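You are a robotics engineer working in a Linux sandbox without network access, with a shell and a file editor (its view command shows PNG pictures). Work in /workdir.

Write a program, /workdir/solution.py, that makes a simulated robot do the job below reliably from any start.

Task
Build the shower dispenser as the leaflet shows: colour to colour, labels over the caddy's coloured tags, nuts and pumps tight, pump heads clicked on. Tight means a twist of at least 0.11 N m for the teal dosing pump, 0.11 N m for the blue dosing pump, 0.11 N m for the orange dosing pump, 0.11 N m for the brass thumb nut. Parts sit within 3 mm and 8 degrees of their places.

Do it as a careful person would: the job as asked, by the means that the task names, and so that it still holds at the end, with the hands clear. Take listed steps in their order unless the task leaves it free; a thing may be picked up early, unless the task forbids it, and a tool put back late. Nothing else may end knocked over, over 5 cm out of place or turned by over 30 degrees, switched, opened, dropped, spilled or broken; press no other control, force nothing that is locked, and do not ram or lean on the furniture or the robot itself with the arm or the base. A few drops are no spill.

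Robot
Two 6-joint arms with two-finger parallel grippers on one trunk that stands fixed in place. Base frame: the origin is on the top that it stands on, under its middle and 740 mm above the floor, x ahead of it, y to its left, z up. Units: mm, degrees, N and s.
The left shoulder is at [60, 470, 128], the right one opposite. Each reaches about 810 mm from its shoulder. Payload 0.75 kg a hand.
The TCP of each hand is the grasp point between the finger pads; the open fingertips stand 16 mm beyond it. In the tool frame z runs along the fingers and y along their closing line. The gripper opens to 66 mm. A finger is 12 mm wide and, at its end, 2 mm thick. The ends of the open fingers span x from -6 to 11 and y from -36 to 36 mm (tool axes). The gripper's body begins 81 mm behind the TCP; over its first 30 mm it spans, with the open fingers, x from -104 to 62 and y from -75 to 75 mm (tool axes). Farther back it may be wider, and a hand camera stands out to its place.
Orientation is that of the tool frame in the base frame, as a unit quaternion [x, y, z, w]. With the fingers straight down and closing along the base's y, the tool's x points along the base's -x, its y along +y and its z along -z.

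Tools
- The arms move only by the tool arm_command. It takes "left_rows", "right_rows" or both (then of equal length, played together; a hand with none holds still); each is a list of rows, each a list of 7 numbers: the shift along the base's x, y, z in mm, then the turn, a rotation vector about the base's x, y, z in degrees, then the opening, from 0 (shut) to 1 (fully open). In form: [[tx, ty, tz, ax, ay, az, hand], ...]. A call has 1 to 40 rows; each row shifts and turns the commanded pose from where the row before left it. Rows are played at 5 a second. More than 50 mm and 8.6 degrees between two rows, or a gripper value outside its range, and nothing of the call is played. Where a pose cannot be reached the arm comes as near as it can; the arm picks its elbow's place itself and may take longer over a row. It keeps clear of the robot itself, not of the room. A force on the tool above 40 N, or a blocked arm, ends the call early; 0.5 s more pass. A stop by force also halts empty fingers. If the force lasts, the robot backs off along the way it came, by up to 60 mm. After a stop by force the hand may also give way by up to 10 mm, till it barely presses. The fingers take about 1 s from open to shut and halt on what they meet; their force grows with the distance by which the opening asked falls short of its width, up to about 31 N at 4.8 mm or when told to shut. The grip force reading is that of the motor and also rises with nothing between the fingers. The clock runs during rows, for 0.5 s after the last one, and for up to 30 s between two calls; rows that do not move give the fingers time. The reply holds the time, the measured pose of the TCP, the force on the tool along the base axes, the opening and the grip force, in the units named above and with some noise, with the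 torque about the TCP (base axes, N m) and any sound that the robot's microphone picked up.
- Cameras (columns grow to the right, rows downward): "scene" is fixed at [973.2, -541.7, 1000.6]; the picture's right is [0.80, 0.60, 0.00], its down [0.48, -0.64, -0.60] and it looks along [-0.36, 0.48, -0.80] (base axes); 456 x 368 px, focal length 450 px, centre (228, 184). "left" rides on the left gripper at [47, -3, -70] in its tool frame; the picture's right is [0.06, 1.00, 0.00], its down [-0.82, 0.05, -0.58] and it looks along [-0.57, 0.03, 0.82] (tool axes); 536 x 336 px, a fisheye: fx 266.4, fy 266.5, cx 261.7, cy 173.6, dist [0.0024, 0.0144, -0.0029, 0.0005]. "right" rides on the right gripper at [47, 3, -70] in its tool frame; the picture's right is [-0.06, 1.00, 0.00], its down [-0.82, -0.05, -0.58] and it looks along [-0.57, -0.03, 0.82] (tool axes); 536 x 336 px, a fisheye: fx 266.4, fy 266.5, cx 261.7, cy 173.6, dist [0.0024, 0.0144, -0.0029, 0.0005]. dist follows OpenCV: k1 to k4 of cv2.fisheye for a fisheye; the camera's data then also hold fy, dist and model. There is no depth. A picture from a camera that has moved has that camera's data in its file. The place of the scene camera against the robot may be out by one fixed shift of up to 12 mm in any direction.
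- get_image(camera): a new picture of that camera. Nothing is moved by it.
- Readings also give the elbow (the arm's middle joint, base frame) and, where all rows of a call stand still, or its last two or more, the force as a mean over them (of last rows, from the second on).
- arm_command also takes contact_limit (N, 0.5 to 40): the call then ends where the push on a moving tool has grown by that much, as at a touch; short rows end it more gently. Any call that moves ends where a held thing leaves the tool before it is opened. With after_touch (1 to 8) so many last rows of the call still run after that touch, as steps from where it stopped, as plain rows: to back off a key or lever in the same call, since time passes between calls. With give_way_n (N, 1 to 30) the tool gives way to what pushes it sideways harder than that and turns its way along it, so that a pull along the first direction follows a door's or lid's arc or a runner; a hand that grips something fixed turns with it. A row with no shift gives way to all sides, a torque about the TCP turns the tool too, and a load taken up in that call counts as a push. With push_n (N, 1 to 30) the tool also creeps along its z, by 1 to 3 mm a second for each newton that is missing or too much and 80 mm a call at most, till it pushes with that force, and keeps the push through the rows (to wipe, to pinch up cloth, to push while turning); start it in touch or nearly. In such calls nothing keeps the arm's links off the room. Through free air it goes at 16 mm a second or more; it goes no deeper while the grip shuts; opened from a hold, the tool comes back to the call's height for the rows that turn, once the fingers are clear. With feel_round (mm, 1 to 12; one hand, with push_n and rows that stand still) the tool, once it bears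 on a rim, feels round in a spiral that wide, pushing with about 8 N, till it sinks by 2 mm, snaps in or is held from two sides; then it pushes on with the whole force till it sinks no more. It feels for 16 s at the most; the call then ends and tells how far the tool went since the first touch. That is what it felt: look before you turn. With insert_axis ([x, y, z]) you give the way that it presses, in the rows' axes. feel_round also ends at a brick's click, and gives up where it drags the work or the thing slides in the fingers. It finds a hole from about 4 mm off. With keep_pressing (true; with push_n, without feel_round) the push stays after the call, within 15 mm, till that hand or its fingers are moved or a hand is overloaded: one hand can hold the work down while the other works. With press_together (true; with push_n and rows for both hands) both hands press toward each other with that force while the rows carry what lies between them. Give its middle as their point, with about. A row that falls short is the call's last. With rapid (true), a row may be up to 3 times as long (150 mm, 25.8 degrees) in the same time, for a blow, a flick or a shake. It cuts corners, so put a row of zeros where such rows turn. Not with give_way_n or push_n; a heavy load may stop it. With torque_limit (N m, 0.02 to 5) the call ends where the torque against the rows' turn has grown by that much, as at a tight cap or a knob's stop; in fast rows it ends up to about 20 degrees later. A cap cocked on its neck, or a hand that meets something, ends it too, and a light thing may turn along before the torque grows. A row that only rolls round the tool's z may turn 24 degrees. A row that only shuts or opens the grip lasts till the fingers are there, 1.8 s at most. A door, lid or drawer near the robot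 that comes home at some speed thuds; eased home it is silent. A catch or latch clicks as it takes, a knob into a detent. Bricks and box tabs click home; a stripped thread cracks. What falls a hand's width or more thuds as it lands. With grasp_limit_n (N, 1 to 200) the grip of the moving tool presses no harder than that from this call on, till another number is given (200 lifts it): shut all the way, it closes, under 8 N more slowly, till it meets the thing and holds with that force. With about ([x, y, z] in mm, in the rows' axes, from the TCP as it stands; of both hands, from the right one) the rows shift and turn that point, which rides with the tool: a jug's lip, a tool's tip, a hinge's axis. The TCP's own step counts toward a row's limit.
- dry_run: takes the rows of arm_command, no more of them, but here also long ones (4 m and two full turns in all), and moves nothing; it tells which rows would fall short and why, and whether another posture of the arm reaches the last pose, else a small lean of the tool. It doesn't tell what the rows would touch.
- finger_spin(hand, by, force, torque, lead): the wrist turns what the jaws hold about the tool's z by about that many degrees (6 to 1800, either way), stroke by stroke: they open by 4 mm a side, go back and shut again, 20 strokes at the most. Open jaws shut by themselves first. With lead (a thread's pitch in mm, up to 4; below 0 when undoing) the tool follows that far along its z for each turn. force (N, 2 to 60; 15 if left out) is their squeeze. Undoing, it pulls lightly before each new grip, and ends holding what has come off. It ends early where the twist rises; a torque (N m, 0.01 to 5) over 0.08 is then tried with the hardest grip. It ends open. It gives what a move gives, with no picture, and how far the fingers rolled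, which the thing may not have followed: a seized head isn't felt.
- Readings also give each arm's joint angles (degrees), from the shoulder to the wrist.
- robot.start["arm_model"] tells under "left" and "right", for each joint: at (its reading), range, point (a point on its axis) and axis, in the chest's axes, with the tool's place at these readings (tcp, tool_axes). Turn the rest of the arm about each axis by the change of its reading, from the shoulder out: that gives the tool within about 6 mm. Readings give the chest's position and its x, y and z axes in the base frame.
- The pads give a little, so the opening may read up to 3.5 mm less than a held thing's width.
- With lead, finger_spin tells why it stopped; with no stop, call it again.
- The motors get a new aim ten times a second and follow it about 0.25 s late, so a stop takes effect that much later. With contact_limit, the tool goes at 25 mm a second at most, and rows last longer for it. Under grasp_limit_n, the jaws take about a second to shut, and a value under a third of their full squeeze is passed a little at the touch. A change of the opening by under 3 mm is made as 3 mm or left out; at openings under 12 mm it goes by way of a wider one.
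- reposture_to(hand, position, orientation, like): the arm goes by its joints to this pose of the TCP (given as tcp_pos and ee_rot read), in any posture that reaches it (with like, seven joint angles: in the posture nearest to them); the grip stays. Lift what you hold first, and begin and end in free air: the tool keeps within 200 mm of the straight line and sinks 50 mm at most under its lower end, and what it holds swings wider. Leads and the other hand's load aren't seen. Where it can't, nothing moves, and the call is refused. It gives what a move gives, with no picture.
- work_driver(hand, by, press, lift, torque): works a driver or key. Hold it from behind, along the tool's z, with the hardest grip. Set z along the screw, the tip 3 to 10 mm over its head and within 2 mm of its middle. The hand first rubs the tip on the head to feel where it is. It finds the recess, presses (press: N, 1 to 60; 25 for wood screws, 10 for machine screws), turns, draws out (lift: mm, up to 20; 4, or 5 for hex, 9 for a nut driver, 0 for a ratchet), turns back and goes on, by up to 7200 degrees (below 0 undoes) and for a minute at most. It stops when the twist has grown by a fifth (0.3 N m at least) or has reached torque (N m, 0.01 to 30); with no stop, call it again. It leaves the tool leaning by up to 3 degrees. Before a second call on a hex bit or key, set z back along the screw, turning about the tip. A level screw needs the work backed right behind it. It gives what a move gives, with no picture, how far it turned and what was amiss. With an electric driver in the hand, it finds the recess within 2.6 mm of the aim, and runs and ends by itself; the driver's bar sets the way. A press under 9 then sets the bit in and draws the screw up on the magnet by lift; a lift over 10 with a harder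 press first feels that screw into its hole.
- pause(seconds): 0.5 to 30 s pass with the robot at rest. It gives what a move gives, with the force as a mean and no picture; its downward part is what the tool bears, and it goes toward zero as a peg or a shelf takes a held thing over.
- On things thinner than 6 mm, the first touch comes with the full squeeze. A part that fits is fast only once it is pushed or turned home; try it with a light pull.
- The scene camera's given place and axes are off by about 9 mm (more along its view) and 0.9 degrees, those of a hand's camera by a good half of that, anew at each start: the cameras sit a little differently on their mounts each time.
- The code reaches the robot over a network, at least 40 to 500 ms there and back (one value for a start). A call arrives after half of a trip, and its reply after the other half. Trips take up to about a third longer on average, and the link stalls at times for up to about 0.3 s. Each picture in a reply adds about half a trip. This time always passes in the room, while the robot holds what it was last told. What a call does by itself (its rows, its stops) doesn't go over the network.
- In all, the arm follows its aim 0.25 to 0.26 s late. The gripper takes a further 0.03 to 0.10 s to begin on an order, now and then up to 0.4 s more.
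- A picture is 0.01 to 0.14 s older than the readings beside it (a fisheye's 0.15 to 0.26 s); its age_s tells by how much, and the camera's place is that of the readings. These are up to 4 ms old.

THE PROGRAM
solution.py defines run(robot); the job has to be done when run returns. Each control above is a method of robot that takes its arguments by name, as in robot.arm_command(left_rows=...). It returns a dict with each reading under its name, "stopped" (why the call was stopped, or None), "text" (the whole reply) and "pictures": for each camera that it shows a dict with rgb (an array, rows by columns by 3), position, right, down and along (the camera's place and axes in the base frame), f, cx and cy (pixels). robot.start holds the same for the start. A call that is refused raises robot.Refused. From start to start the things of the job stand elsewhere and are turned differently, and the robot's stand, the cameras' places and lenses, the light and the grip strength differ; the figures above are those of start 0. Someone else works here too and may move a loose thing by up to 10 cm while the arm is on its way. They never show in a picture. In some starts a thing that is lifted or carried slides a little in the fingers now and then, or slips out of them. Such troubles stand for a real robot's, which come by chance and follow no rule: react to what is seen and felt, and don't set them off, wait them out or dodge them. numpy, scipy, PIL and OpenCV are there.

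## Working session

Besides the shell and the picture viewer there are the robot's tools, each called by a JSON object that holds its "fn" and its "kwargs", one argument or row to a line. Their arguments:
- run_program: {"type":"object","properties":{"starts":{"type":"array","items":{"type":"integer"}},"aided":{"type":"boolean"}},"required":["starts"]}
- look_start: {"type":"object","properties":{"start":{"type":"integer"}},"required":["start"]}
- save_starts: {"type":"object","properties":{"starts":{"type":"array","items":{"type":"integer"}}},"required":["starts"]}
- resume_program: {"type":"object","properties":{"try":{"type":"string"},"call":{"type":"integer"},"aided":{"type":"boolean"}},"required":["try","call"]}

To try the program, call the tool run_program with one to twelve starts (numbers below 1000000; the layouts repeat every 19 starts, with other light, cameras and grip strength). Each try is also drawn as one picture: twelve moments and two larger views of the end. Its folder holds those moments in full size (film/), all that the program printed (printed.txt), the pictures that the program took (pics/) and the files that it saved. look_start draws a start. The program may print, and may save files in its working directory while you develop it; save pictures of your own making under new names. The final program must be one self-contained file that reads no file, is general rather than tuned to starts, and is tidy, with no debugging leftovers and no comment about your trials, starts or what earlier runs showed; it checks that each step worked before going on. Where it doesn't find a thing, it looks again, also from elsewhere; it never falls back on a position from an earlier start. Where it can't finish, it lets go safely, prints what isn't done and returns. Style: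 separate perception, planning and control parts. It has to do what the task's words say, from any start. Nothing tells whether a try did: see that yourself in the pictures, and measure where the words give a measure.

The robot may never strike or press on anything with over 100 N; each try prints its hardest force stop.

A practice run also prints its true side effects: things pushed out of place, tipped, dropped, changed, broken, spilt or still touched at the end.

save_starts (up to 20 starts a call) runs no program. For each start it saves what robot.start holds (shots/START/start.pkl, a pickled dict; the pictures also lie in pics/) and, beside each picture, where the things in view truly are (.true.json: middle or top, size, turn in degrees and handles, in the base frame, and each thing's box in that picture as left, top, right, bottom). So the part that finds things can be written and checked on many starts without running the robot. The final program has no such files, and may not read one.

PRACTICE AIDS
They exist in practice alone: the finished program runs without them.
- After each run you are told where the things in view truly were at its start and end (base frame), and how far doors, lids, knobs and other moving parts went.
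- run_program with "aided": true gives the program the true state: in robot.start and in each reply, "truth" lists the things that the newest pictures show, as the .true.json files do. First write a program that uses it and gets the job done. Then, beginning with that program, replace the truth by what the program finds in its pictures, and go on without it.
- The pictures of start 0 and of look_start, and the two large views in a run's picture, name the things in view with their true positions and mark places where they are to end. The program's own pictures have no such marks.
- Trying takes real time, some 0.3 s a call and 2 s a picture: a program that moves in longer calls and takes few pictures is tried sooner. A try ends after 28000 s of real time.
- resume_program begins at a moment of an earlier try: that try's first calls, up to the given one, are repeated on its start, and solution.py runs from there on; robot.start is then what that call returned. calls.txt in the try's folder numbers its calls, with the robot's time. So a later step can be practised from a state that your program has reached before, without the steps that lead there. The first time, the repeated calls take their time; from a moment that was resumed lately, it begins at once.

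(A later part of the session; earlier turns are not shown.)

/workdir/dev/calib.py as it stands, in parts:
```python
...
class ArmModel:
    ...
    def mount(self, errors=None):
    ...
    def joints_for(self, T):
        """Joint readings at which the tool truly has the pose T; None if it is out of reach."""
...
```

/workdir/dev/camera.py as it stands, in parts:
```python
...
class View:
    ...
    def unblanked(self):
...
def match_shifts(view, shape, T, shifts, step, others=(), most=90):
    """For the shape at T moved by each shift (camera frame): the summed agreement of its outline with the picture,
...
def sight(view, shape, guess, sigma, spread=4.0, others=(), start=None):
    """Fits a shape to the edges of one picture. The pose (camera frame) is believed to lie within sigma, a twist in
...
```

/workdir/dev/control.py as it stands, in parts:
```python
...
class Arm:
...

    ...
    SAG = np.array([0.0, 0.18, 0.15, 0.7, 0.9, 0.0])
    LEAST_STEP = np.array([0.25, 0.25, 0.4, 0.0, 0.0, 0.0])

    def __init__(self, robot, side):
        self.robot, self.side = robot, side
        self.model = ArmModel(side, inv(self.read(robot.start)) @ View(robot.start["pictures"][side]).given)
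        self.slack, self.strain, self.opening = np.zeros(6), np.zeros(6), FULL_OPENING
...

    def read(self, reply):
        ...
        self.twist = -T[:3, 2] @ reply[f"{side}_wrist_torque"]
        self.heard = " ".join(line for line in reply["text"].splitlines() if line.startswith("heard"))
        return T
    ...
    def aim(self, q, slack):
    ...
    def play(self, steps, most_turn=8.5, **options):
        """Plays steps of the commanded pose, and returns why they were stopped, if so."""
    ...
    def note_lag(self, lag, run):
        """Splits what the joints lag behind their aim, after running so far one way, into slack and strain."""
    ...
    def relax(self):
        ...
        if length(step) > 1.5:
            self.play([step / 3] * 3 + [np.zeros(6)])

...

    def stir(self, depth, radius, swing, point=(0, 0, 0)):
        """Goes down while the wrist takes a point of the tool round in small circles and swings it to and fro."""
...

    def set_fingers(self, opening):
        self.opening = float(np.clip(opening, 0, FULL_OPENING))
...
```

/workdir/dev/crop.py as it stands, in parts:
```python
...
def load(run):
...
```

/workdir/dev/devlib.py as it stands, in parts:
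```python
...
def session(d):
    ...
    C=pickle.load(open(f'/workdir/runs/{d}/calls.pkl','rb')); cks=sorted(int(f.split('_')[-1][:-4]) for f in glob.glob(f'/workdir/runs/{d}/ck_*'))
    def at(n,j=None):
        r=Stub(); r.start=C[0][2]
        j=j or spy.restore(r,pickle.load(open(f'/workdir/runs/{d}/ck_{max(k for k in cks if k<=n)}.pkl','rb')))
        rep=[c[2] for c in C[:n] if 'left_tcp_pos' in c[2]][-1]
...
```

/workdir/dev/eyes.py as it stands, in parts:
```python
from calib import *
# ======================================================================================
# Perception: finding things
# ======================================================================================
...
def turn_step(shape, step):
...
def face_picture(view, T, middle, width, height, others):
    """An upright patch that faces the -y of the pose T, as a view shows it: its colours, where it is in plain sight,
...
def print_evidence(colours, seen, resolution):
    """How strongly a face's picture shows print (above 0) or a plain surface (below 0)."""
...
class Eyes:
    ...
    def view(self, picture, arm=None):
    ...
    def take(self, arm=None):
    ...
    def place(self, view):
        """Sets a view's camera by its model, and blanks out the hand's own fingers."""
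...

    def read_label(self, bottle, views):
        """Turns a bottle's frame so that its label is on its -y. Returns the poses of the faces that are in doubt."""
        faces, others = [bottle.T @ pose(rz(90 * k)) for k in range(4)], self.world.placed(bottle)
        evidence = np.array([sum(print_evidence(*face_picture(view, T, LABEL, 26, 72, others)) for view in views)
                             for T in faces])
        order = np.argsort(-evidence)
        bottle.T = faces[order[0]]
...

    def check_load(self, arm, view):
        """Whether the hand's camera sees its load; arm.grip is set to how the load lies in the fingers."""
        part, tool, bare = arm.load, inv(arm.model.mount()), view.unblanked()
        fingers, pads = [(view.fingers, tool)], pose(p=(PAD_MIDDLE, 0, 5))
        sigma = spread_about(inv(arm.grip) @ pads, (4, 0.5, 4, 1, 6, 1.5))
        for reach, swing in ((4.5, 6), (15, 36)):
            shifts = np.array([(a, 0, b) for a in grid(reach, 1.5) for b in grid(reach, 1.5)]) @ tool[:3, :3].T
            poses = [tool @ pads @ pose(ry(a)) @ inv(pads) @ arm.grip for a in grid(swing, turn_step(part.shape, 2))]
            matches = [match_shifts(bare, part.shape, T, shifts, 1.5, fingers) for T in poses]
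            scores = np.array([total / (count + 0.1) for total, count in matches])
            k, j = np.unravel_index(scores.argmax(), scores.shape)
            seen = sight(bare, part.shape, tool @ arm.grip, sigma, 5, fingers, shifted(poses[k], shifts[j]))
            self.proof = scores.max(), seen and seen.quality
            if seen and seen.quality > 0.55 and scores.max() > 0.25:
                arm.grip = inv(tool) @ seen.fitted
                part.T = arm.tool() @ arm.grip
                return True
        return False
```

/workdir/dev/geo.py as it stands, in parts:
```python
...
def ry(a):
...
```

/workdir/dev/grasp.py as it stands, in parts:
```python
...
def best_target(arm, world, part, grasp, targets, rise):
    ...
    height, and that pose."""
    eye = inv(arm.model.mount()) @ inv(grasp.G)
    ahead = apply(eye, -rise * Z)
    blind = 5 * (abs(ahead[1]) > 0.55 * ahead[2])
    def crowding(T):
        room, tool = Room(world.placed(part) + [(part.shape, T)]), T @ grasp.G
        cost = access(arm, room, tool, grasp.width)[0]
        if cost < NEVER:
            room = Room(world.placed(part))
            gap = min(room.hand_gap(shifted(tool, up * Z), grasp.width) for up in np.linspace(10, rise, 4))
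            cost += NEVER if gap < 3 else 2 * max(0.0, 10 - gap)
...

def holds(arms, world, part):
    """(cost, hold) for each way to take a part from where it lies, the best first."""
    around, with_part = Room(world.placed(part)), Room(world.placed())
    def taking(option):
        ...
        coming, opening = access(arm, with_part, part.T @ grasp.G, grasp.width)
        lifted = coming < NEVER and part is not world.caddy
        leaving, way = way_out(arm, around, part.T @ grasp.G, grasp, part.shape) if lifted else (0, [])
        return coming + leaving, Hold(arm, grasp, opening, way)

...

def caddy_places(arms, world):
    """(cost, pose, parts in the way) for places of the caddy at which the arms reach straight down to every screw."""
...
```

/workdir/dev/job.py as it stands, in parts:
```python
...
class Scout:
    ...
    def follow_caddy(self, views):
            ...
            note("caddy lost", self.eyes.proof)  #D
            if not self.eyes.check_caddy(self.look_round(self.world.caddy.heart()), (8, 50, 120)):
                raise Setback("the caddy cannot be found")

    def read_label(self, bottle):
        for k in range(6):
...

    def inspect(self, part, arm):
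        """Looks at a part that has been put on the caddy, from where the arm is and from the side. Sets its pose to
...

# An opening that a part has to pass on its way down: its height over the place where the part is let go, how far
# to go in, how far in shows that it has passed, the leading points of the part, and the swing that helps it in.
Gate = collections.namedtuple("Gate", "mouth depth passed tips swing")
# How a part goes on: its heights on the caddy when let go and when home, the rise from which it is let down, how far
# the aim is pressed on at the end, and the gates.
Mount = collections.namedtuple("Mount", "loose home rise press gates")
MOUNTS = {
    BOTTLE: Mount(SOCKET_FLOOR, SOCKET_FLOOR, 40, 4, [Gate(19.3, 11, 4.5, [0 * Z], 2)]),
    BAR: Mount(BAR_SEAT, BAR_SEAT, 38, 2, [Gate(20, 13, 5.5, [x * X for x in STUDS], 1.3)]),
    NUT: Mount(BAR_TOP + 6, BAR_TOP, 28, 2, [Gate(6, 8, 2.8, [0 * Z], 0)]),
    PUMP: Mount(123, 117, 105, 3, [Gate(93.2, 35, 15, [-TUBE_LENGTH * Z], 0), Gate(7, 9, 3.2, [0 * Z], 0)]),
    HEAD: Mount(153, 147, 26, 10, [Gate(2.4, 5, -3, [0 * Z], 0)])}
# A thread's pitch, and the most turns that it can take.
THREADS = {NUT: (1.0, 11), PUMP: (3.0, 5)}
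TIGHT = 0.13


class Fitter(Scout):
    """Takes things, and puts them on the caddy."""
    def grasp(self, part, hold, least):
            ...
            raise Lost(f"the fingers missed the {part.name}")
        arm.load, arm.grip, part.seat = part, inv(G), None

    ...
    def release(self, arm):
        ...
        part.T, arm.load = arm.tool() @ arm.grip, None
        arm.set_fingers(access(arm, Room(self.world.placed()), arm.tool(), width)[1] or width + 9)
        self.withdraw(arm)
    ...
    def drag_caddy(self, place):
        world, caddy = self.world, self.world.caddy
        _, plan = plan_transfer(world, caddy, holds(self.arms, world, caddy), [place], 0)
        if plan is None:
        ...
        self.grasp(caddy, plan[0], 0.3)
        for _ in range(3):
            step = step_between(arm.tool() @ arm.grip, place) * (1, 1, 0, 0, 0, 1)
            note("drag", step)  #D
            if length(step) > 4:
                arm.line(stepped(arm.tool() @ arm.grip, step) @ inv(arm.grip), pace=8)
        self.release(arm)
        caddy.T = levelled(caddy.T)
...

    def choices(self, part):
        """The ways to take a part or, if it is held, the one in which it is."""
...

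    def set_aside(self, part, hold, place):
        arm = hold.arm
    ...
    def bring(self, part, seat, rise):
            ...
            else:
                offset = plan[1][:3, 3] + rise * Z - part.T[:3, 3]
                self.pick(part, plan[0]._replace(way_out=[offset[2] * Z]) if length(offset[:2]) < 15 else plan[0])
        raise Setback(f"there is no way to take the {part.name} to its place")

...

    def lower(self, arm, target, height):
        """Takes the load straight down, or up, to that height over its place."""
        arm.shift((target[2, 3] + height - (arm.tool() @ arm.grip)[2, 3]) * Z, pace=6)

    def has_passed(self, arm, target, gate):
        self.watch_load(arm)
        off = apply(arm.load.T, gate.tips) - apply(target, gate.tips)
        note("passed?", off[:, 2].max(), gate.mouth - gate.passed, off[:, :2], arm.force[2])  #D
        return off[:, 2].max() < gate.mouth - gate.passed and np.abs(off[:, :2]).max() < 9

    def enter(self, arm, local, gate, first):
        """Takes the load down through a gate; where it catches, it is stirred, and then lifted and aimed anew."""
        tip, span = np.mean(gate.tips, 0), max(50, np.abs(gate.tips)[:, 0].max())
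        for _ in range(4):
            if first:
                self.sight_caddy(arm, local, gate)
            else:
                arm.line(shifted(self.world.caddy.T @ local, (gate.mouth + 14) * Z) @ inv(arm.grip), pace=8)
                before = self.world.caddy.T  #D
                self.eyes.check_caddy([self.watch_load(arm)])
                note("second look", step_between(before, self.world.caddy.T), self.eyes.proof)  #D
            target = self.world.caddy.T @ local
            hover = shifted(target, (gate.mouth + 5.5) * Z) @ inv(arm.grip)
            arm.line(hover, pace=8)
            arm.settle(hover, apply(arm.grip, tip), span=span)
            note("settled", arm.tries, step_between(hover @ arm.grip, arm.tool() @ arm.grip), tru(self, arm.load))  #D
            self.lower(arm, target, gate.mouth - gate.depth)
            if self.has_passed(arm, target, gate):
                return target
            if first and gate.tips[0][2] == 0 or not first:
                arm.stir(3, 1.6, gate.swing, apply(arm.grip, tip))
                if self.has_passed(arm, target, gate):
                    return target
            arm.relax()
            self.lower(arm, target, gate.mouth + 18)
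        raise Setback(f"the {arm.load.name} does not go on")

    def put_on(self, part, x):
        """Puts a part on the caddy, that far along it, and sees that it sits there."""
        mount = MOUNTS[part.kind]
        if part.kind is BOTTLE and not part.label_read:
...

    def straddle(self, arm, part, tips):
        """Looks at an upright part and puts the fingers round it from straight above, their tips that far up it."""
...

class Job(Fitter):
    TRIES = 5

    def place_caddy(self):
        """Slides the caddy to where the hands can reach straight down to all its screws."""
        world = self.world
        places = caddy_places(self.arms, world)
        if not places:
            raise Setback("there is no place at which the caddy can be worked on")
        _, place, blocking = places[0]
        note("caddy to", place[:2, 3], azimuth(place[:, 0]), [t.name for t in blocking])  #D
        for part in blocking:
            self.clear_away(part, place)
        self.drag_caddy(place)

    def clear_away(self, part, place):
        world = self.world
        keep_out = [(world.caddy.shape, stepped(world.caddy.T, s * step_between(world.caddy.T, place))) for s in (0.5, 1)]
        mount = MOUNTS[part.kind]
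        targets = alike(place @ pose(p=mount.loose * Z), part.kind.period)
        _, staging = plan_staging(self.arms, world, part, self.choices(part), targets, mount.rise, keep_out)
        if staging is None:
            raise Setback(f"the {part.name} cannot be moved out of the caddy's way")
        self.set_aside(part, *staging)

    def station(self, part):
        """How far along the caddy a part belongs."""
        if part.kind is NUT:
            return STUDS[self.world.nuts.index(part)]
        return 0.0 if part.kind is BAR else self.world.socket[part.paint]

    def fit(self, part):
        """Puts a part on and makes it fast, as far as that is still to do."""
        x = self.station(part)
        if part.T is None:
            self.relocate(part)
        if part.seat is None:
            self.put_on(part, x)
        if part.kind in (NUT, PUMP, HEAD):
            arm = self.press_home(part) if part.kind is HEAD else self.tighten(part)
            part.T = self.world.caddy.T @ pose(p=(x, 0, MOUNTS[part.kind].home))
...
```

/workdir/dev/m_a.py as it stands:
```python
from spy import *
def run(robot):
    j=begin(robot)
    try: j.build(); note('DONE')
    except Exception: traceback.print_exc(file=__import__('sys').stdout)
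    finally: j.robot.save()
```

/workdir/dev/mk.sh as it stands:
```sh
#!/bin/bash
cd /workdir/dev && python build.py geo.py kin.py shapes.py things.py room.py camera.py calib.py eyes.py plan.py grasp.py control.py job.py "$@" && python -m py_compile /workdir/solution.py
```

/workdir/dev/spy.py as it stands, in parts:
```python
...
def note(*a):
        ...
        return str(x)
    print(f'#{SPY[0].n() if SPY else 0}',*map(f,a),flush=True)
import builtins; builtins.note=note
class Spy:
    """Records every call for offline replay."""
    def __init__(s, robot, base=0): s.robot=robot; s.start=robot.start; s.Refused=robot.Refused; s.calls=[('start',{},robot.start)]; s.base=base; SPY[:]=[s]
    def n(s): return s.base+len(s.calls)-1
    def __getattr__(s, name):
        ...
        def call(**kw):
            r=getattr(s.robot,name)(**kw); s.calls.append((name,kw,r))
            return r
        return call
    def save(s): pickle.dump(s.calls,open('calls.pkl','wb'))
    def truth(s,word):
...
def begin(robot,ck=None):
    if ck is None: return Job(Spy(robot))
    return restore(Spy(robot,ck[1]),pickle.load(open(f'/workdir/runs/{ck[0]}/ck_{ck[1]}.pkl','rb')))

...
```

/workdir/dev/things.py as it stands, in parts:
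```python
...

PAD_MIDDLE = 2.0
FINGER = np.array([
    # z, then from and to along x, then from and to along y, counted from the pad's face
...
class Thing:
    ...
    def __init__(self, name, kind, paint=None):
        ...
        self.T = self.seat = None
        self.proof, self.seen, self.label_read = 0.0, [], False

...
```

```bash
cd /workdir/dev; cp job.py old/job_v1.py; cp control.py old/control_v1.py; cp eyes.py old/eyes_v1.py; cp grasp.py old/grasp_v1.py
python - <<'E'
import re
def sub(f,a,b):
    s=open(f).read(); assert s.count(a)==1,(f,a[:60],s.count(a)); open(f,'w').write(s.replace(a,b))
def between(f,a,b,new):
    s=open(f).read(); i=s.index(a); j=s.index(b,i) if b else len(s); open(f,'w').write(s[:i]+new+s[j:])

# ---- control
sub('control.py','''    LEAST_STEP = np.array([0.25, 0.25, 0.4, 0.0, 0.0, 0.0])
''','''    GIVE = np.array([0.36, 0.36, 0.3, 1.4, 1.8, 0.0])
    LEAST_STEP = np.array([0.25, 0.25, 0.4, 0.0, 0.0, 0.0])
''')
sub('control.py','''        self.robot, self.side = robot, side
''','''        self.robot, self.side, self.heard = robot, side, ""
''')
sub('control.py','''        self.heard = " ".join(line''','''        self.heard += "".join(line''')
between('control.py','    def stir(','    def set_fingers','''    def play_aims(self, aims):
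        stopped = self.play([step_between(a, b) for a, b in zip(aims, aims[1:])] + [np.zeros(6)])
        if stopped:
            raise Setback(f"the {self.side} arm was stopped ({stopped})")

    def stir(self, free, depth, radius, swing, point):
        """Goes down by free and then by depth, over which the wrist takes a point of the tool round a growing spiral
        and swings it to and fro."""
        goal = self.model.joints_for(shifted(self.tool(), -(free + depth) * Z))
        if goal is None:
            raise Setback(f"the {self.side} arm cannot reach that pose")
        J = jacobian(self.side, self.q, point)[[0, 1, 5], 3:]
        wrist = np.linalg.solve(J.T @ J + 0.03 * np.eye(3), J.T)
        slack = np.where(np.abs(goal - self.q) > 0.3 * self.LEAST_STEP + 0.05, np.sign(goal - self.q) * self.FRICTION, self.slack)
        aims = [self.aim(self.q, self.slack)]
        for k in range(1, 40):
            gone, size = np.interp(k, (0, 5, 39), (0, free, free + depth)), np.interp(k, (3, 20, 34, 39), (0, 0.65, 1, 0))
            sway = size * np.array([radius * math.cos(0.85 * k), radius * math.sin(0.85 * k), swing * math.sin(1.35 * k)])
            aims.append(self.aim(self.q + (goal - self.q) * gone / (free + depth) + np.r_[0, 0, 0, wrist @ sway], slack))
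        self.play_aims(aims)
        self.note_lag(slack + goal - self.q, np.zeros(6))

    def push(self, most, point):
        """Leans down on a point of the tool, harder and harder, till a snap is heard or the force (N) is reached. Each
        joint is aimed on by as much as it will give, so that the tool stays straight."""
        per_newton = -self.GIVE * np.degrees(jacobian(self.side, self.q, point)[2]) / 1000
        q, start, force = self.q + self.strain, self.tool(), 0.0
        while force < most and "snap" not in self.heard and self.force[2] < 33:
            self.play_aims([self.aim(q + (force + more) * per_newton, self.slack) for more in (0, 1.5, 3)])
            force += 3
        self.strain = q + force * per_newton - self.q
        note("pushed", force, self.force, self.heard, step_between(start, self.tool()))  #D

''')
sub('control.py','''            self.play([step / 3] * 3 + [np.zeros(6)])''','''            self.play([step / 4] * 4 + [np.zeros(6)])''')

# ---- eyes
between('eyes.py','    def check_load(',None,'''    def check_load(self, arm, view):
        """Whether the hand's camera sees its load; arm.grip is set to how the load lies in the fingers. The tilt of
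        a small part hardly shows, so it is taken to have stayed unless the part has plainly slid."""
        part, tool, bare = arm.load, inv(arm.model.mount()), view.unblanked()
        fingers, pads = [(view.fingers, tool)], pose(p=(PAD_MIDDLE, 0, 5))
        best = (0.18, None)
        for reach, swing, odds in ((4.5, 6 if part.shape.radius > 40 else 0, 1.0), (15, 36, 0.65)):
            sigma = spread_about(inv(arm.grip) @ pads, (4, 0.5, 4, 0.4, 6 if swing else 0.7, 1.5 if swing else 0.7))
            shifts = np.array([(a, 0, b) for a in grid(reach, 1.5) for b in grid(reach, 1.5)]) @ tool[:3, :3].T
            poses = [tool @ pads @ pose(ry(a)) @ inv(pads) @ arm.grip for a in grid(swing, turn_step(part.shape, 2))]
            matches = [match_shifts(bare, part.shape, T, shifts, 1.5, fingers) for T in poses]
            scores = np.array([total / (count + 0.1) for total, count in matches])
            k, j = np.unravel_index(scores.argmax(), scores.shape)
            seen = sight(bare, part.shape, tool @ arm.grip, sigma, 5, fingers, shifted(poses[k], shifts[j]))
            proof = odds * scores.max() * min(1.0, seen.quality / 0.6) if seen else 0.0
            if proof > best[0]:
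                self.proof = reach, scores.max(), seen.quality  #D
                best = (proof, inv(tool) @ seen.fitted)
            if best[0] > 0.5:
                break
        if best[1] is not None:
            arm.grip = best[1]
            part.T = arm.tool() @ arm.grip
        return best[1] is not None
''')

# ---- grasp
sub('grasp.py','''        room, tool = Room(world.placed(part) + [(part.shape, T)]), T @ grasp.G
        cost = access(arm, room, tool, grasp.width)[0]
        if cost < NEVER:
            room = Room(world.placed(part))
''','''        tool = T @ grasp.G
        cost = access(arm, room, tool, grasp.width)[0]
        if cost < NEVER:
''')
sub('grasp.py','''    eye = inv(arm.model.mount()) @ inv(grasp.G)
''','''    room, eye = Room(world.placed(part)), inv(arm.model.mount()) @ inv(grasp.G)
''')
sub('grasp.py','''def holds(arms, world, part):
    """(cost, hold) for each way to take a part from where it lies, the best first."""''','''def holds(arms, world, part, lift=None):
    """(cost, hold) for each way to take a part from where it lies, the best first. With lift, it is to go straight
    up by that much."""''')
sub('grasp.py','''        lifted = coming < NEVER and part is not world.caddy
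        leaving, way = way_out(arm, around, part.T @ grasp.G, grasp, part.shape) if lifted else (0, [])
''','''        if lift is None and coming < NEVER:
            leaving, way = way_out(arm, around, part.T @ grasp.G, grasp, part.shape)
        else:
            leaving, way = 0.5 * reach_cost(arm, shifted(part.T @ grasp.G, (lift or 0) * Z)), [(lift or 0) * Z]
''')
between('grasp.py','def caddy_places(',None,'''def working_cost(arms, T):
    """The cost of reaching straight down to every screw, and to the pump heads, with the caddy at T."""
    points = [(x, 0, BAR_TOP + 22) for x in STUDS] + [(x, 0, NECK_TOP + 35) for x in SOCKETS]
    return sum(min(screwing_cost(arm, apply(T, point)) for arm in arms) for point in points)


def caddy_places(arms, world):
    """(cost, pose, parts in the way) for places of the caddy at which the arms reach straight down to every screw."""
    fixed = [t for t in [world.leaflet] + world.trays if t.T is not None]
    loose = [t for t in world.things(world.caddy, *fixed) if t.seat is None]
    here, yaw, places = world.caddy.T, azimuth(world.caddy.T[:, 0]), []
    parts_side = np.sign(np.mean([t.T[1, 3] for t in world.pumps + world.heads if t.T is not None]))
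    square = 90 + 180 * round((yaw - 90) / 180)
    for x, y, turn in itertools.product(range(330, 451, 8), range(-64, 65, 8), (0, -8, 8, -16, 16)):
        T = pose(rz(square + turn), (x, y, 0))
        cost = working_cost(arms, T)
        if cost < NEVER:
            gaps = footprint_gaps(T, fixed)
            cost += sum(NEVER if gap < 8 else max(0, 25 - gap) for gap in gaps)
        if cost < NEVER:
            way = [stepped(here, s * step_between(here, T)) for s in (0.33, 0.66)]
            on_the_way = np.min([footprint_gaps(P, fixed + loose) for P in way], axis=0)
            blocking = [t for t, passing, near in zip(loose, on_the_way[len(fixed):], footprint_gaps(T, loose))
                        if passing < 12 or near < 30]
            if on_the_way[:len(fixed)].min(initial=NEVER) > 6:
                cost += 12 * len(blocking) - 0.12 * parts_side * y + 0.15 * abs(square + turn - yaw)
                places.append((cost, T, blocking))
    return sorted(places, key=lambda place: place[0])
''')
E
cat tw1.py tg3.py cache1.py; ls /tmp/c | head -30
```

```text
from cache1 import *
def world(i):
    j,V=calibrated(i); w,e=j.world,j.eyes; f=f'/tmp/c/w{i}.pkl'; A=[w.caddy,w.leaflet]+w.trays+w.parts
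    if os.path.exists(f):
        for t,T in zip(A,pickle.load(open(f,'rb'))): t.T=T
    else:
        e.find([w.leaflet],V,[(190,0)],160); e.find([w.trays[0]],V,[(510,320)],130); e.find([w.trays[1]],V,[(510,-320)],130)
        e.find(w.bottles,V); e.find([w.bar],V,[(510,-400)],110); e.find(w.pumps+w.heads+w.nuts,V)
        print(i,[len(e.read_label(b,V)) for b in w.bottles],[round(wrap(azimuth(b.T[:,0])-[t for t in start_truth(i) if t['name']==NAMES[b.name]][0]['yaw'])) for b in w.bottles]); e.read_tags(V); print('  ',w.socket)
        pickle.dump([t.T for t in A],open(f,'wb'))
    return j,V
if __name__=='__main__':
    for i in map(int,sys.argv[1:]): world(i)
from tw1 import *
def top(w,box=(200,0,760,600),sc=.42,mark=()):
    im=Image.new('RGB',(int((box[3]-box[1])*sc),int((box[2]-box[0])*sc)),'white'); d=ImageDraw.Draw(im)
    f=lambda P:[((box[3]-p[1])*sc,(box[2]-p[0])*sc) for p in P]
    for t in w.things():
        for o in t.shape.outlines:
            P=apply(t.T,o); H=cv2.convexHull(P[:,:2].astype(np.float32))[:,0]
            d.polygon(f(H),outline='red' if t in mark else 'green' if t.kind is PUMP else 'black' if P[:,2].max()>30 else 'gray')
    return im
if __name__=='__main__':
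  ims=[]
  for i in range(19):
    j,V=world(i); w=j.world; arm=j.arms[0]; bad=[]
    for p in w.pumps:
        n=collections.Counter(); wp=Room(w.placed()); ar=Room(w.placed(p))
        for c,g in grasps(p.kind,p.T,w.floor(p.heart())):
            T=p.T@g.G
            n['ik' if reach_cost(arm,T)==NEVER else 'back' if reach_cost(arm,backed(T,55))==NEVER else 'hit' if access(arm,wp,T,g.width)[0]==NEVER else 'out' if way_out(arm,ar,T,g,p.shape)[0]==NEVER else 'ok']+=1
        if n['ok']==0: bad.append(p); print(i,p.paint,p.heart().round(),dict(n))
    im=top(w,mark=bad); ImageDraw.Draw(im).text((2,2),str(i),fill='blue'); ims.append(im)
  tile(ims,5)
from devlib import *
import sys, os
os.makedirs('/tmp/c',exist_ok=True)
def calibrated(i):
    f=f'/tmp/c/{i}.pkl'
    j,V=load_views(rundir(f'00[89]_start{i}')); w,e=j.world,j.eyes
    if os.path.exists(f):
        er,T=pickle.load(open(f,'rb'))
        for m,x in zip([a.model for a in e.arms]+[e.scene],er): m.errors=x
        w.caddy.T=T
        for v in V: e.place(v)
    else:
        e.find([w.caddy],V[:1],[np.array([470,0])],160); e.learn_fingers(V); e.learn_arms(V)
        pickle.dump(([m.errors for m in [a.model for a in e.arms]+[e.scene]],w.caddy.T),open(f,'wb'))
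    return j,V
def gauge(j,TR):
    t=[t for t in TR if t['name']=='dispenser caddy'][0]; T=j.world.caddy.T
    return pose(rz(t['yaw']+wrap(azimuth(T[:,0])-t['yaw'],180)),T[:3,3])@inv(pose(rz(t['yaw']),t['centre'][:2]+[0]))
if __name__=='__main__':
    for i in map(int,sys.argv[1:]): calibrated(i)
0.pkl
1.pkl
10.pkl
11.pkl
12.pkl
13.pkl
14.pkl
15.pkl
16.pkl
17.pkl
18.pkl
2.pkl
3.pkl
4.pkl
5.pkl
6.pkl
7.pkl
8.pkl
9.pkl
w0.pkl
w1.pkl
w10.pkl
w11.pkl
w12.pkl
w13.pkl
w14.pkl
w15.pkl
w16.pkl
w17.pkl
w18.pkl
```

```bash
cd /workdir/dev; python - <<'E'
def sub(f,a,b):
    s=open(f).read(); assert s.count(a)==1,(f,a[:60],s.count(a)); open(f,'w').write(s.replace(a,b))
def between(f,a,b,new):
    s=open(f).read(); i=s.index(a); j=s.index(b,i) if b else len(s); open(f,'w').write(s[:i]+new+s[j:])
between('grasp.py','def working_cost(','def caddy_places(','''def working_cost(arms, T):
    """The cost of reaching straight down to every screw and, less needful, to the pump heads, with the caddy at T."""
    def cost(x, height):
        return min(screwing_cost(arm, apply(T, (x, 0, height))) for arm in arms)

    return sum(cost(x, NECK_TOP + 8) for x in SOCKETS + STUDS) + sum(min(cost(x, NECK_TOP + 45), 40) / 2 for x in SOCKETS)


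''')
sub('things.py','self.proof, self.seen, self.label_read = 0.0, [], False','self.proof, self.seen = 0.0, []\n        self.label_read, self.turned, self.clicked, self.done = False, 0.0, False, False')

between('job.py','    def inspect(self, part, arm):','# ======================================================================================\n# The job: handling things','''    def look_from_front(self, part, target, turn, arms=None):
        return self.look_from(part, target, unit(0.9 * Z - rz(turn) @ self.world.caddy.T[:3, 1]), 190, arms)

    def inspect(self, part, arm):
        """Whether a part sits at its seat, as seen from where the arm is or, in doubt, from the sides. If it does
        not, its pose is set to what is seen."""
        world, seat, views = self.world, part.seat, []
        for turn in (None, 40, -40):
            new = [self.eyes.take(arm)] if turn is None else self.look_from_front(part, part.heart(), turn)
            views, part.seat = views + new, None
            if new and self.eyes.check_caddy(new, (8,) if turn is None else (8, 30)) | (turn is None):
                part.T = world.caddy.T @ pose(p=seat)
                there, local = self.eyes.check_fitted(part, new), inv(world.caddy.T) @ part.T
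                note("inspect", part.name, len(views), there, local[:3, 3], azimuth(local[:, 0]), self.eyes.proof, tru(self, part))  #D
                if there and length(local[:3, 3] - seat) < 5:
                    part.seat = seat
                    world.put_caddy(world.caddy.T)
                    return True
        self.eyes.anchor(views)
        part.T = world.caddy.T @ pose(p=seat)
        T = self.eyes.measure(part, views)
        note("measured", T is not None and untwist(inv(world.caddy.T) @ T), self.eyes.proof)  #D
        if T is None:
            raise Lost(f"the {part.name} is not on the caddy")
        part.T = T
        return False


''')
between('job.py','# An opening that a part has to pass','class Fitter','''# An opening that a part has to pass on its way down: its height over the place where the part is let go, how far
# to go in, how far in shows that it has passed, the leading points of the part, and the stir and swing that help it in.
Gate = collections.namedtuple("Gate", "mouth depth passed tips stir swing")
# How a part goes on: its heights on the caddy when let go and when home, the rise from which it is let down, how far
# the aim is pressed on at the end, and the gates.
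Mount = collections.namedtuple("Mount", "loose home rise press gates")
MOUNTS = {
    BOTTLE: Mount(SOCKET_FLOOR, SOCKET_FLOOR, 40, 4, [Gate(19.3, 9, 4, [0 * Z], 3, 2)]),
    BAR: Mount(BAR_SEAT, BAR_SEAT, 38, 3, [Gate(20, 11, 5.5, [x * X for x in STUDS], 3, 1.3)]),
    NUT: Mount(BAR_TOP + 6, BAR_TOP, 28, 2, [Gate(6, 7.5, 2.8, [0 * Z], 3.2, 0)]),
    PUMP: Mount(123, 117, 105, 3, [Gate(93.2, 35, 15, [-TUBE_LENGTH * Z], 0, 0), Gate(7, 9, 3.2, [0 * Z], 3, 0)]),
    HEAD: Mount(153, 147, 26, 5, [Gate(2.4, 7.4, None, [0 * Z], 0, 0)])}
PITCH = {NUT: 1.0, PUMP: 3.0}
TIGHT = 0.13


''')
sub('job.py','access(arm, Room(self.world.placed()), arm.tool(), width)','access(arm, Room(self.world.placed(part)), arm.tool(), width)')
sub('job.py','arm.load, arm.grip, part.seat = part, inv(G), None','arm.load, arm.grip, part.seat, part.turned = part, inv(G), None, 0.0')
sub('job.py','holds(self.arms, world, caddy), [place], 0)','holds(self.arms, world, caddy, 0), [place], 0)')
sub('job.py','''        for _ in range(3):
            step = step_between(arm.tool() @ arm.grip, place) * (1, 1, 0, 0, 0, 1)
            note("drag", step)  #D
            if length(step) > 4:
                arm.line(stepped(arm.tool() @ arm.grip, step) @ inv(arm.grip), pace=8)
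''','''        for gain in (1.0, 0.45, 0.5, 0.6, 0.7):
            step = step_between(arm.tool() @ arm.grip, place) * (1, 1, 0, 0, 0, 1)
            note("drag", step)  #D
            if length(step) < 5:
                break
            arm.line(stepped(arm.tool() @ arm.grip, gain * step) @ inv(arm.grip), pace=8)
''')
between('job.py','    def choices(self, part):','    def set_aside','''    def lift_needed(self, part):
        """How far a part has to go straight up to come free of the caddy; None if it is not down on it."""
        mount, local = MOUNTS[part.kind], inv(self.world.caddy.T) @ part.T
        lift = mount.loose + mount.rise - local[2, 3]
        on_it = abs(local[0, 3]) < 130 and abs(local[1, 3]) < 15 and local[2, 2] > 0.9 and 10 < lift < mount.rise + 12
        return lift if on_it else None

    def choices(self, part):
        """The ways to take a part or, if it is held, the one in which it is."""
        arm = self.holder(part)
        if arm:
            return [(0, Hold(arm, Grasp(inv(arm.grip), arm.width + 1.5), 0, []))]
        return holds(self.arms, self.world, part, self.lift_needed(part))

''')
sub('job.py','''                offset = plan[1][:3, 3] + rise * Z - part.T[:3, 3]
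                self.pick(part, plan[0]._replace(way_out=[offset[2] * Z]) if length(offset[:2]) < 15 else plan[0])
''','''                self.pick(part, plan[0])
''')
between('job.py','    def lower(self, arm, target, height):','    def straddle(','''    def lower(self, arm, target, height):
        """Takes the load straight down, or up, to that height over its place."""
        arm.shift((target[2, 3] + height - (arm.tool() @ arm.grip)[2, 3]) * Z, pace=6)

    def is_below(self, arm, target, tips, height):
        """Whether these points of the load have come down to that height over their places."""
        self.watch_load(arm)
        off = apply(arm.load.T, tips) - apply(target, tips)
        note("below?", off[:, 2].max(), height, off[:, :2], arm.force[2])  #D
        return off[:, 2].max() < height and np.abs(off[:, :2]).max() < 9

    def enter(self, arm, local, gate, sighted):
        """Takes the load down through a gate. Where it catches, it is stirred wider, and then lifted and aimed anew."""
        tip, span = np.mean(gate.tips, 0), max(50, np.abs(gate.tips)[:, 0].max())
        for _ in range(4):
            if not sighted:
                self.sight_caddy(arm, local, gate)
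            target = self.world.caddy.T @ local
            hover, point = shifted(target, (gate.mouth + 5.5) * Z) @ inv(arm.grip), apply(arm.grip, tip)
            arm.line(hover, pace=8)
            arm.settle(hover, point, span=span)
            note("settled", arm.tries, step_between(hover @ arm.grip, arm.tool() @ arm.grip), tru(self, arm.load))  #D
            over = (arm.tool() @ arm.grip)[2, 3] - target[2, 3] - gate.mouth
            for free, depth, radius in ((over - 2.5, gate.depth + 2.5, gate.stir), (0, 2, 1.5 * gate.stir))[:1 + bool(gate.stir)]:
                if radius:
                    arm.stir(free, depth, radius, gate.swing, point)
                else:
                    self.lower(arm, target, gate.mouth - gate.depth)
                if gate.passed is None or self.is_below(arm, target, gate.tips, gate.mouth - gate.passed):
                    return target
            arm.relax()
            self.lower(arm, target, gate.mouth + 18)
            if sighted:
                self.eyes.check_caddy([self.watch_load(arm)])
        raise Setback(f"the {arm.load.name} does not go on")

    def put_on(self, part, x):
        """Puts a part on the caddy, that far along it, and sees that it sits there."""
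        mount = MOUNTS[part.kind]
        if part.kind is BOTTLE and not part.label_read:
            self.read_label(part)
        arm, local = self.bring(part, (x, 0, mount.loose), mount.rise)
        arm.heard = ""
        for gate in mount.gates:
            target = self.enter(arm, local, gate, gate is not mount.gates[0])
        if gate.depth < gate.mouth:
            self.lower(arm, target, -mount.press)
            if not self.is_below(arm, target, gate.tips, 4):
                arm.stir(0, 3, 2, gate.swing, apply(arm.grip, np.mean(gate.tips, 0)))
        part.clicked = "snap" in arm.heard
        self.release(arm)
        part.T, part.seat = target, np.array([x, 0, mount.loose])
        self.confirm(part, arm)

    def confirm(self, part, arm):
        if not self.inspect(part, arm):
            raise Setback(f"the {part.name} sits askew")

    def check_label(self, bottle):
        """Sees from the front that a bottle in the caddy does not show a plain face there."""
        views = self.look_from_front(bottle, apply(bottle.T, LABEL), 0)
        if views and self.eyes.check_caddy(views):
            evidence = self.eyes.label_evidence(bottle, bottle.T, views)
            note("label", evidence)  #D
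            if evidence < -1:
                bottle.seat, bottle.label_read, self.views = None, False, views
                raise Setback(f"the label of the {bottle.name} is not over its tag")

    def find_again(self, part, arm):
        """Finds a fitted part exactly, in the picture of the hand that is about to work on it."""
        if not self.eyes.check_fitted(part, [self.eyes.take(arm)]):
            self.withdraw(arm)
            self.confirm(part, arm)
            raise Setback(f"the {part.name} does not show under the hand")

''')
between('job.py','    def straddle(','# ======================================================================================\n# The job: the steps in their order','''    def stroke(self, part, arm, angle, pace):
        """Takes a screw between the fingers from straight above and turns it; returns whether it resisted."""
        arm.roll(-SIGN[arm.side] * arm.q[5] - np.sign(angle) * max(abs(angle) / 2, 60))
        before = part.T  #D
        self.find_again(part, arm)
        T = screwing_pose(part.T[:3, 3] + 21.5 * Z, azimuth(-arm.tool()[:3, 0])) @ pose(p=-X)
        dbg = ("z", part.T[2, 3], step_between(before, part.T)[:2], self.eyes.proof)  #D
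        if length(step_between(arm.tool(), T)[:3]) > 5:
            arm.line(T, pace=8)
        arm.settle(T, tolerance=1.0)
        arm.set_fingers(0)
        if abs(arm.width - part.kind.grips[0].width + 1.5) > 3.5:
            raise Setback(f"the fingers missed the {part.name}")
        start = arm.q[5]
        resisted = "torque" in (arm.roll(angle, pace, torque_limit=TIGHT if angle > 0 else 1.0) or "")
        gone, mount = SIGN[arm.side] * (arm.q[5] - start), MOUNTS[part.kind]
        note("stroke", *dbg, arm.tries, gone, resisted, arm.twist, arm.width, arm.heard)  #D
        part.turned += gone
        sunk = part.seat[2] - max(mount.loose - PITCH[part.kind] * max(part.turned, 0) / 360, mount.home)
        part.T, part.seat = shifted(part.T, -sunk * Z), part.seat - sunk * Z
        return resisted

    def tighten(self, part):
        """Screws a part down, stroke by stroke, till it resists twice running with its whole thread run in."""
        mount, point, wide = MOUNTS[part.kind], part.T[:3, 3] + 21 * Z, part.kind.grips[0].width + 12
        thread = 360 * (mount.loose - mount.home) / PITCH[part.kind]
        arm = min(self.arms, key=lambda arm: screwing_cost(arm, point))
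        T = screwing_pose(point, azimuth(point - SHOULDER[arm.side]))
        high = max(up for up in range(25, 56, 5) if up == 25 or reach_cost(arm, shifted(T, up * Z)) < 12)
        arm.opening, arm.heard = wide, ""
        self.travel(arm, arm.model.joints_for(shifted(T, high * Z)))
        self.follow_caddy([self.eyes.take(arm)])
        stops, most = 0, part.turned + thread + 1100
        while stops < 2:
            if part.turned > most:
                raise Setback(f"the {part.name} does not get tight")
            stops = stops + 1 if self.stroke(part, arm, *((40, 5) if stops else (300, 12))) else 0
            if stops == 2 and part.turned > thread - 270:
                arm.roll(5, 2.5)
                note("last", part.turned, arm.twist)  #D
            arm.set_fingers(wide)
        cocked = part.turned <= thread - 270
        if cocked:
            self.stroke(part, arm, -min(part.turned + 90, 300), 8)
            arm.set_fingers(wide)
        arm.roll(-SIGN[arm.side] * arm.q[5])
        self.withdraw(arm)
        self.confirm(part, arm)
        if cocked:
            raise Setback(f"the {part.name} binds before it is down")

    def press_home(self, head):
        """Presses a head down with the fingertips till it snaps. It takes on their lean, so they stand straight."""
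        def stance(arm, lean, up):
            top = apply(head.T, (18 + up) * Z)
            return pose(rz(azimuth(top - SHOULDER[arm.side])) @ ry(180 - lean), top) @ pose(p=-FINGERTIP)

        def best(arms, up, weight):
            return min(((weight * lean + reach_cost(arm, stance(arm, lean, up)), arm, lean)
                        for arm in arms for lean in (0, 1, 2, 3, 4, 6, 9, 13)), key=lambda option: option[0])[1:]

        arm, lean = best(self.arms, 6, 12)
        arm.opening = 30
        self.travel(arm, arm.model.joints_for(stance(arm, best([arm], 25, 3)[1], 25)))
        self.find_again(head, arm)
        arm.opening, arm.heard = 6, ""
        arm.line(stance(arm, lean, 5), pace=5)
        arm.settle(stance(arm, lean, 5), FINGERTIP, tolerance=1.0)
        note("press", arm.side, lean, arm.width)  #D
        arm.shift(-11 * Z, pace=4)
        arm.push(36, FINGERTIP)
        arm.relax()
        arm.line(stance(arm, best([arm], 25, 3)[1], 25), pace=8)
        arm.set_fingers(30)
        head.clicked |= "snap" in arm.heard
        head.seat[2] = MOUNTS[HEAD].home if head.clicked else head.seat[2]
        self.confirm(head, arm)
        if not head.clicked:
            raise Setback(f"the {head.name} does not click on")


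''')
between('job.py','class Job(Fitter):',None,'''class Job(Fitter):
    TRIES = 5

    def place_caddy(self):
        """Slides the caddy to where the hands can reach straight down to all its screws."""
        world = self.world
        places = caddy_places(self.arms, world)
        if not places:
            raise Setback("there is no place at which the caddy can be worked on")
        _, place, blocking = places[0]
        note("caddy to", place[:2, 3], azimuth(place[:, 0]), [t.name for t in blocking], working_cost(self.arms, place))  #D
        for part in blocking:
            self.clear_away(part, place)
        self.drag_caddy(place)
        if working_cost(self.arms, world.caddy.T) > working_cost(self.arms, place) + 20:
            raise Setback("the caddy did not come to its place")

    def clear_away(self, part, place):
        world = self.world
        keep_out = [(world.caddy.shape, stepped(world.caddy.T, s * step_between(world.caddy.T, place))) for s in (0.5, 1)]
        mount = MOUNTS[part.kind]
        targets = alike(place @ pose(p=mount.loose * Z), part.kind.period)
        _, staging = plan_staging(self.arms, world, part, self.choices(part), targets, mount.rise, keep_out)
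        if staging is None:
            raise Setback(f"the {part.name} cannot be moved out of the caddy's way")
        self.set_aside(part, *staging)

    def station(self, part):
        """How far along the caddy a part belongs."""
        if part.kind is NUT:
            return STUDS[self.world.nuts.index(part)]
        return 0.0 if part.kind is BAR else self.world.socket[part.paint]

    def fit(self, part):
        """Puts a part on and makes it fast, as far as that is still to do."""
        if part.T is None:
            self.relocate(part)
        if part.seat is None:
            self.put_on(part, self.station(part))
        if part.kind is BOTTLE:
            self.check_label(part)
        elif part.kind is HEAD:
            self.press_home(part)
        elif part.kind in PITCH:
            self.tighten(part)
        part.done = True

    def free_hands(self):
        """Brings the hands clear after a setback. Returns the part that has slipped out of one, if any."""
        world, dropped = self.world, None
        for arm in self.arms:
            arm.relax()
            if arm.load is world.caddy or arm.load and arm.width < 1:
                dropped = arm.load
                self.release(arm)
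            elif arm.load:
                arm.load.T = arm.tool() @ arm.grip
                if self.lift_needed(arm.load):
                    arm.shift(self.lift_needed(arm.load) * Z, pace=8)
            elif world.things() and Room(world.placed()).hand_gap(arm.tool(), arm.width) < 20:
                arm.set_fingers(arm.opening or arm.width + 9)
                self.withdraw(arm)
        return dropped

    def recover(self, thing, lost):
        """Finds out, after a setback, where the thing that was worked on and the caddy are now."""
        dropped = self.free_hands()
        missing = dropped or (thing if lost else None)
        if missing in self.world.parts:
            self.relocate(missing)
        elif thing is not None:
            self.find_caddy()

    def persist(self, steps):
        """Does some (thing, action) steps. One that meets a setback is tried again after the others."""
        steps, setbacks, failure = collections.deque(steps), collections.Counter(), None
        while steps:
            thing, action = step = steps.popleft()
            try:
                action()
                checkpoint(self, thing and thing.name)  #D
                continue
            except (Setback, self.robot.Refused) as setback:
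                print(f"Setback: {setback}.")
                note("SETBACK", setback)  #D
                setbacks[thing] += 1
                trouble = setback
            try:
                self.recover(thing, isinstance(trouble, Lost))
            except (Setback, self.robot.Refused) as further:
                print(f"Setback: {further}.")
                note("SETBACK", further)  #D
            held = thing is not None and self.holder(thing)
            if setbacks[thing] < self.TRIES:
                steps.insert(0 if held or thing and thing.seat is not None else len(steps), step)
            elif held:
                raise trouble
            else:
                failure = trouble
        if failure:
            raise failure

    def build(self):
        world = self.world
        if not self.views:  #D
            pass  #D
        if world.caddy.T is None:
            self.persist([(None, self.survey)])
        if not world.socket:
            self.persist([(bottle, functools.partial(self.read_label, bottle)) for bottle in world.bottles])
            self.persist([(world.caddy, self.place_caddy)])
            self.persist([(world.caddy, self.read_tags)])
        for parts in (world.bottles, [world.bar], world.nuts, world.pumps, world.heads):
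            self.persist([(part, functools.partial(self.fit, part)) for part in parts if not part.done])

    def put_down(self, arm):
        """Sets what a hand holds down on a free part of the table."""
        part = arm.load
        _, plan = plan_transfer(self.world, part, self.choices(part), free_places(self.world, part, []), SET_DOWN_RISE)
        if plan is None:
            raise Setback(f"there is no place to set the {part.name} down")
        self.set_aside(part, *plan)

    def finish(self):
        """Empties the hands and takes them aside, and prints what is not done."""
        for action in (self.free_hands, *(functools.partial(self.put_down, arm) for arm in self.arms if arm.load),
                       *(functools.partial(self.park, arm) for arm in self.arms)):
            try:
                action()
            except (Setback, self.robot.Refused) as setback:
                print(f"Setback: {setback}.")
        left = [part.name for part in self.world.parts if not part.done]
        print(f"Not done: {', '.join(left)}." if left else "The dispenser is built.")
''')
sub('job.py','''            if not self.eyes.check_caddy(self.look_round(self.world.caddy.heart()), (8, 50, 120)):
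                raise Setback("the caddy cannot be found")

    def read_label''','''            self.find_caddy()

    def find_caddy(self):
        if not self.eyes.check_caddy(self.look_round(self.world.caddy.heart()), (8, 50, 120)):
            raise Setback("the caddy cannot be found")

    def read_label''')
sub('job.py','''        if not self.views:  #D
            pass  #D
''','')
sub('things.py','PAD_MIDDLE = 2.0\n','PAD_MIDDLE, FINGERTIP = 2.0, np.array([3.5, 0, 16])\n')
sub('eyes.py','''        faces, others = [bottle.T @ pose(rz(90 * k)) for k in range(4)], self.world.placed(bottle)
        evidence = np.array([sum(print_evidence(*face_picture(view, T, LABEL, 26, 72, others)) for view in views)
                             for T in faces])
''','''        faces = [bottle.T @ pose(rz(90 * k)) for k in range(4)]
        evidence = np.array([self.label_evidence(bottle, T, views) for T in faces])
''')
sub('eyes.py','''    def read_label(self''','''    def label_evidence(self, bottle, T, views):
        others = self.world.placed(bottle)
        return sum(print_evidence(*face_picture(view, T, LABEL, 26, 72, others)) for view in views)

    def read_label(self''')

# ---- spy: log to file, snapshots
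sub('spy.py',"""    print(f'#{SPY[0].n() if SPY else 0}',*map(f,a),flush=True)""","""    if SPY:
        with open('log.txt','a') as o: print(f'#{SPY[0].n()}',*map(f,a),file=o)
    else: print(*map(f,a))""")
sub('spy.py',"""            return r
        return call
    def save(s): pickle.dump(s.calls,open('calls.pkl','wb'))""","""            if name=='get_image' and s.job and kw['camera']!='scene': s.snaps[s.n()]=pickle.dumps(state(s.job))
            return r
        return call
    def save(s): pickle.dump(s.calls,open('calls.pkl','wb')); pickle.dump(s.snaps,open('snaps.pkl','wb'))""")
sub('spy.py',"s.base=base; SPY[:]=[s]","s.base=base; s.job=None; s.snaps={}; SPY[:]=[s]")
sub('spy.py',"""    if ck is None: return Job(Spy(robot))
    return restore(Spy(robot,ck[1]),pickle.load(open(f'/workdir/runs/{ck[0]}/ck_{ck[1]}.pkl','rb')))""","""    j=Job(Spy(robot)) if ck is None else restore(Spy(robot,ck[1]),pickle.load(open(f'/workdir/runs/{ck[0]}/ck_{ck[1]}.pkl','rb')))
    j.robot.job=j
    return j""")
open('m_a.py','w').write('''from spy import *
def run(robot):
    j=begin(robot)
    try:
        try: j.build(); note('DONE')
        except Exception: note(traceback.format_exc()); print(traceback.format_exc()[-400:])
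        j.finish()
        if robot.start.get('truth'):
            for p in j.world.parts: note('end',p.name,tru(j,p) if p.T is not None else None)
    finally: j.robot.save()
''')
sub('devlib.py',"""        j=j or spy.restore(r,pickle.load(open(f'/workdir/runs/{d}/ck_{max(k for k in cks if k<=n)}.pkl','rb')))""",
"""        j=j or spy.restore(r,pickle.loads(S[n]) if n in S else pickle.load(open(f'/workdir/runs/{d}/ck_{max(k for k in cks if k<=n)}.pkl','rb')))""")
sub('devlib.py',"""    def at(n,j=None):""","""    S=pickle.load(open(f'/workdir/runs/{d}/snaps.pkl','rb')) if glob.glob(f'/workdir/runs/{d}/snaps.pkl') else {}
    def at(n,j=None):""")
E
./mk.sh spy.py m_a.py && python -m pyflakes ../solution.py 2>&1 | grep -v "note\|'tru'\|checkpoint" | head; cat tg1.py
```

```text
python3.13: No module named pyflakes
from tw1 import *
def desc(c,t,t0):
    if t is None: return f'NONE'
    t=t[0]
    G=t.grasp.G; lean=angle_between(G[:3,2],-Z)*np.sign(G[2,0]+1e-9)
    return f'{t.arm.side[0]}{c:.0f}/{lean:.0f}'+('*' if len(t.way_out)>1 else '')+(f'w{t.grasp.width:.0f}' if t.grasp.width<20 else '')+('n' if t.opening-t.grasp.width<10 else '')+(f'({time.time()-t0:.0f}s)' if time.time()-t0>5 else '')
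for i in map(int,sys.argv[1:]):
    j,V=world(i); w=j.world; arms=j.arms; t0=time.time()
    if w.caddy.T[1,0]<0: w.caddy.T=w.caddy.T@pose(rz(180))
    P=caddy_places(arms,w); c,T,bl=P[0]; out=f'{i} {c:.0f} {T[:2,3]} {azimuth(T[:,0]):.0f} {[b.name for b in bl]} {time.time()-t0:.0f}s'; t0=time.time()
    out+=' C:'+desc(*plan_transfer(w,w.caddy,holds(arms,w,w.caddy),[T],0),t0); w.put_caddy(T)
    seats=[(b,(x,0,8),40) for b,x in zip(w.bottles,SOCKETS)]+[(w.bar,(0,0,110),35)]+[(n,(x,0,124),30) for n,x in zip(w.nuts,STUDS)]+[(b,(x,0,124),100) for b,x in zip(w.pumps,SOCKETS)]+[(b,(x,0,146),35) for b,x in zip(w.heads,SOCKETS)]
    for p,seat,rise in seats:
        t0=time.time(); H=holds(arms,w,p); A=alike(T@pose(p=seat),p.kind.period); c,t=plan_transfer(w,p,H,A,rise); out+=' '+desc(c,t,t0)
        if c>30:
            c,t=plan_staging(arms,w,p,H,A,rise,[]); out+='>'+desc(c,t,t0)+(str(t[1][:2,3].round().astype(int).tolist()).replace(' ','') if t else f'[{len(H)}]')
        if p in (w.bottles[2],w.bar,w.nuts[1],w.pumps[2]): out+=' |'
        p.seat=np.array(seat)-(8*Z if p.kind in (NUT,PUMP) else 0); w.put_caddy(T)
    print(out,flush=True)
```

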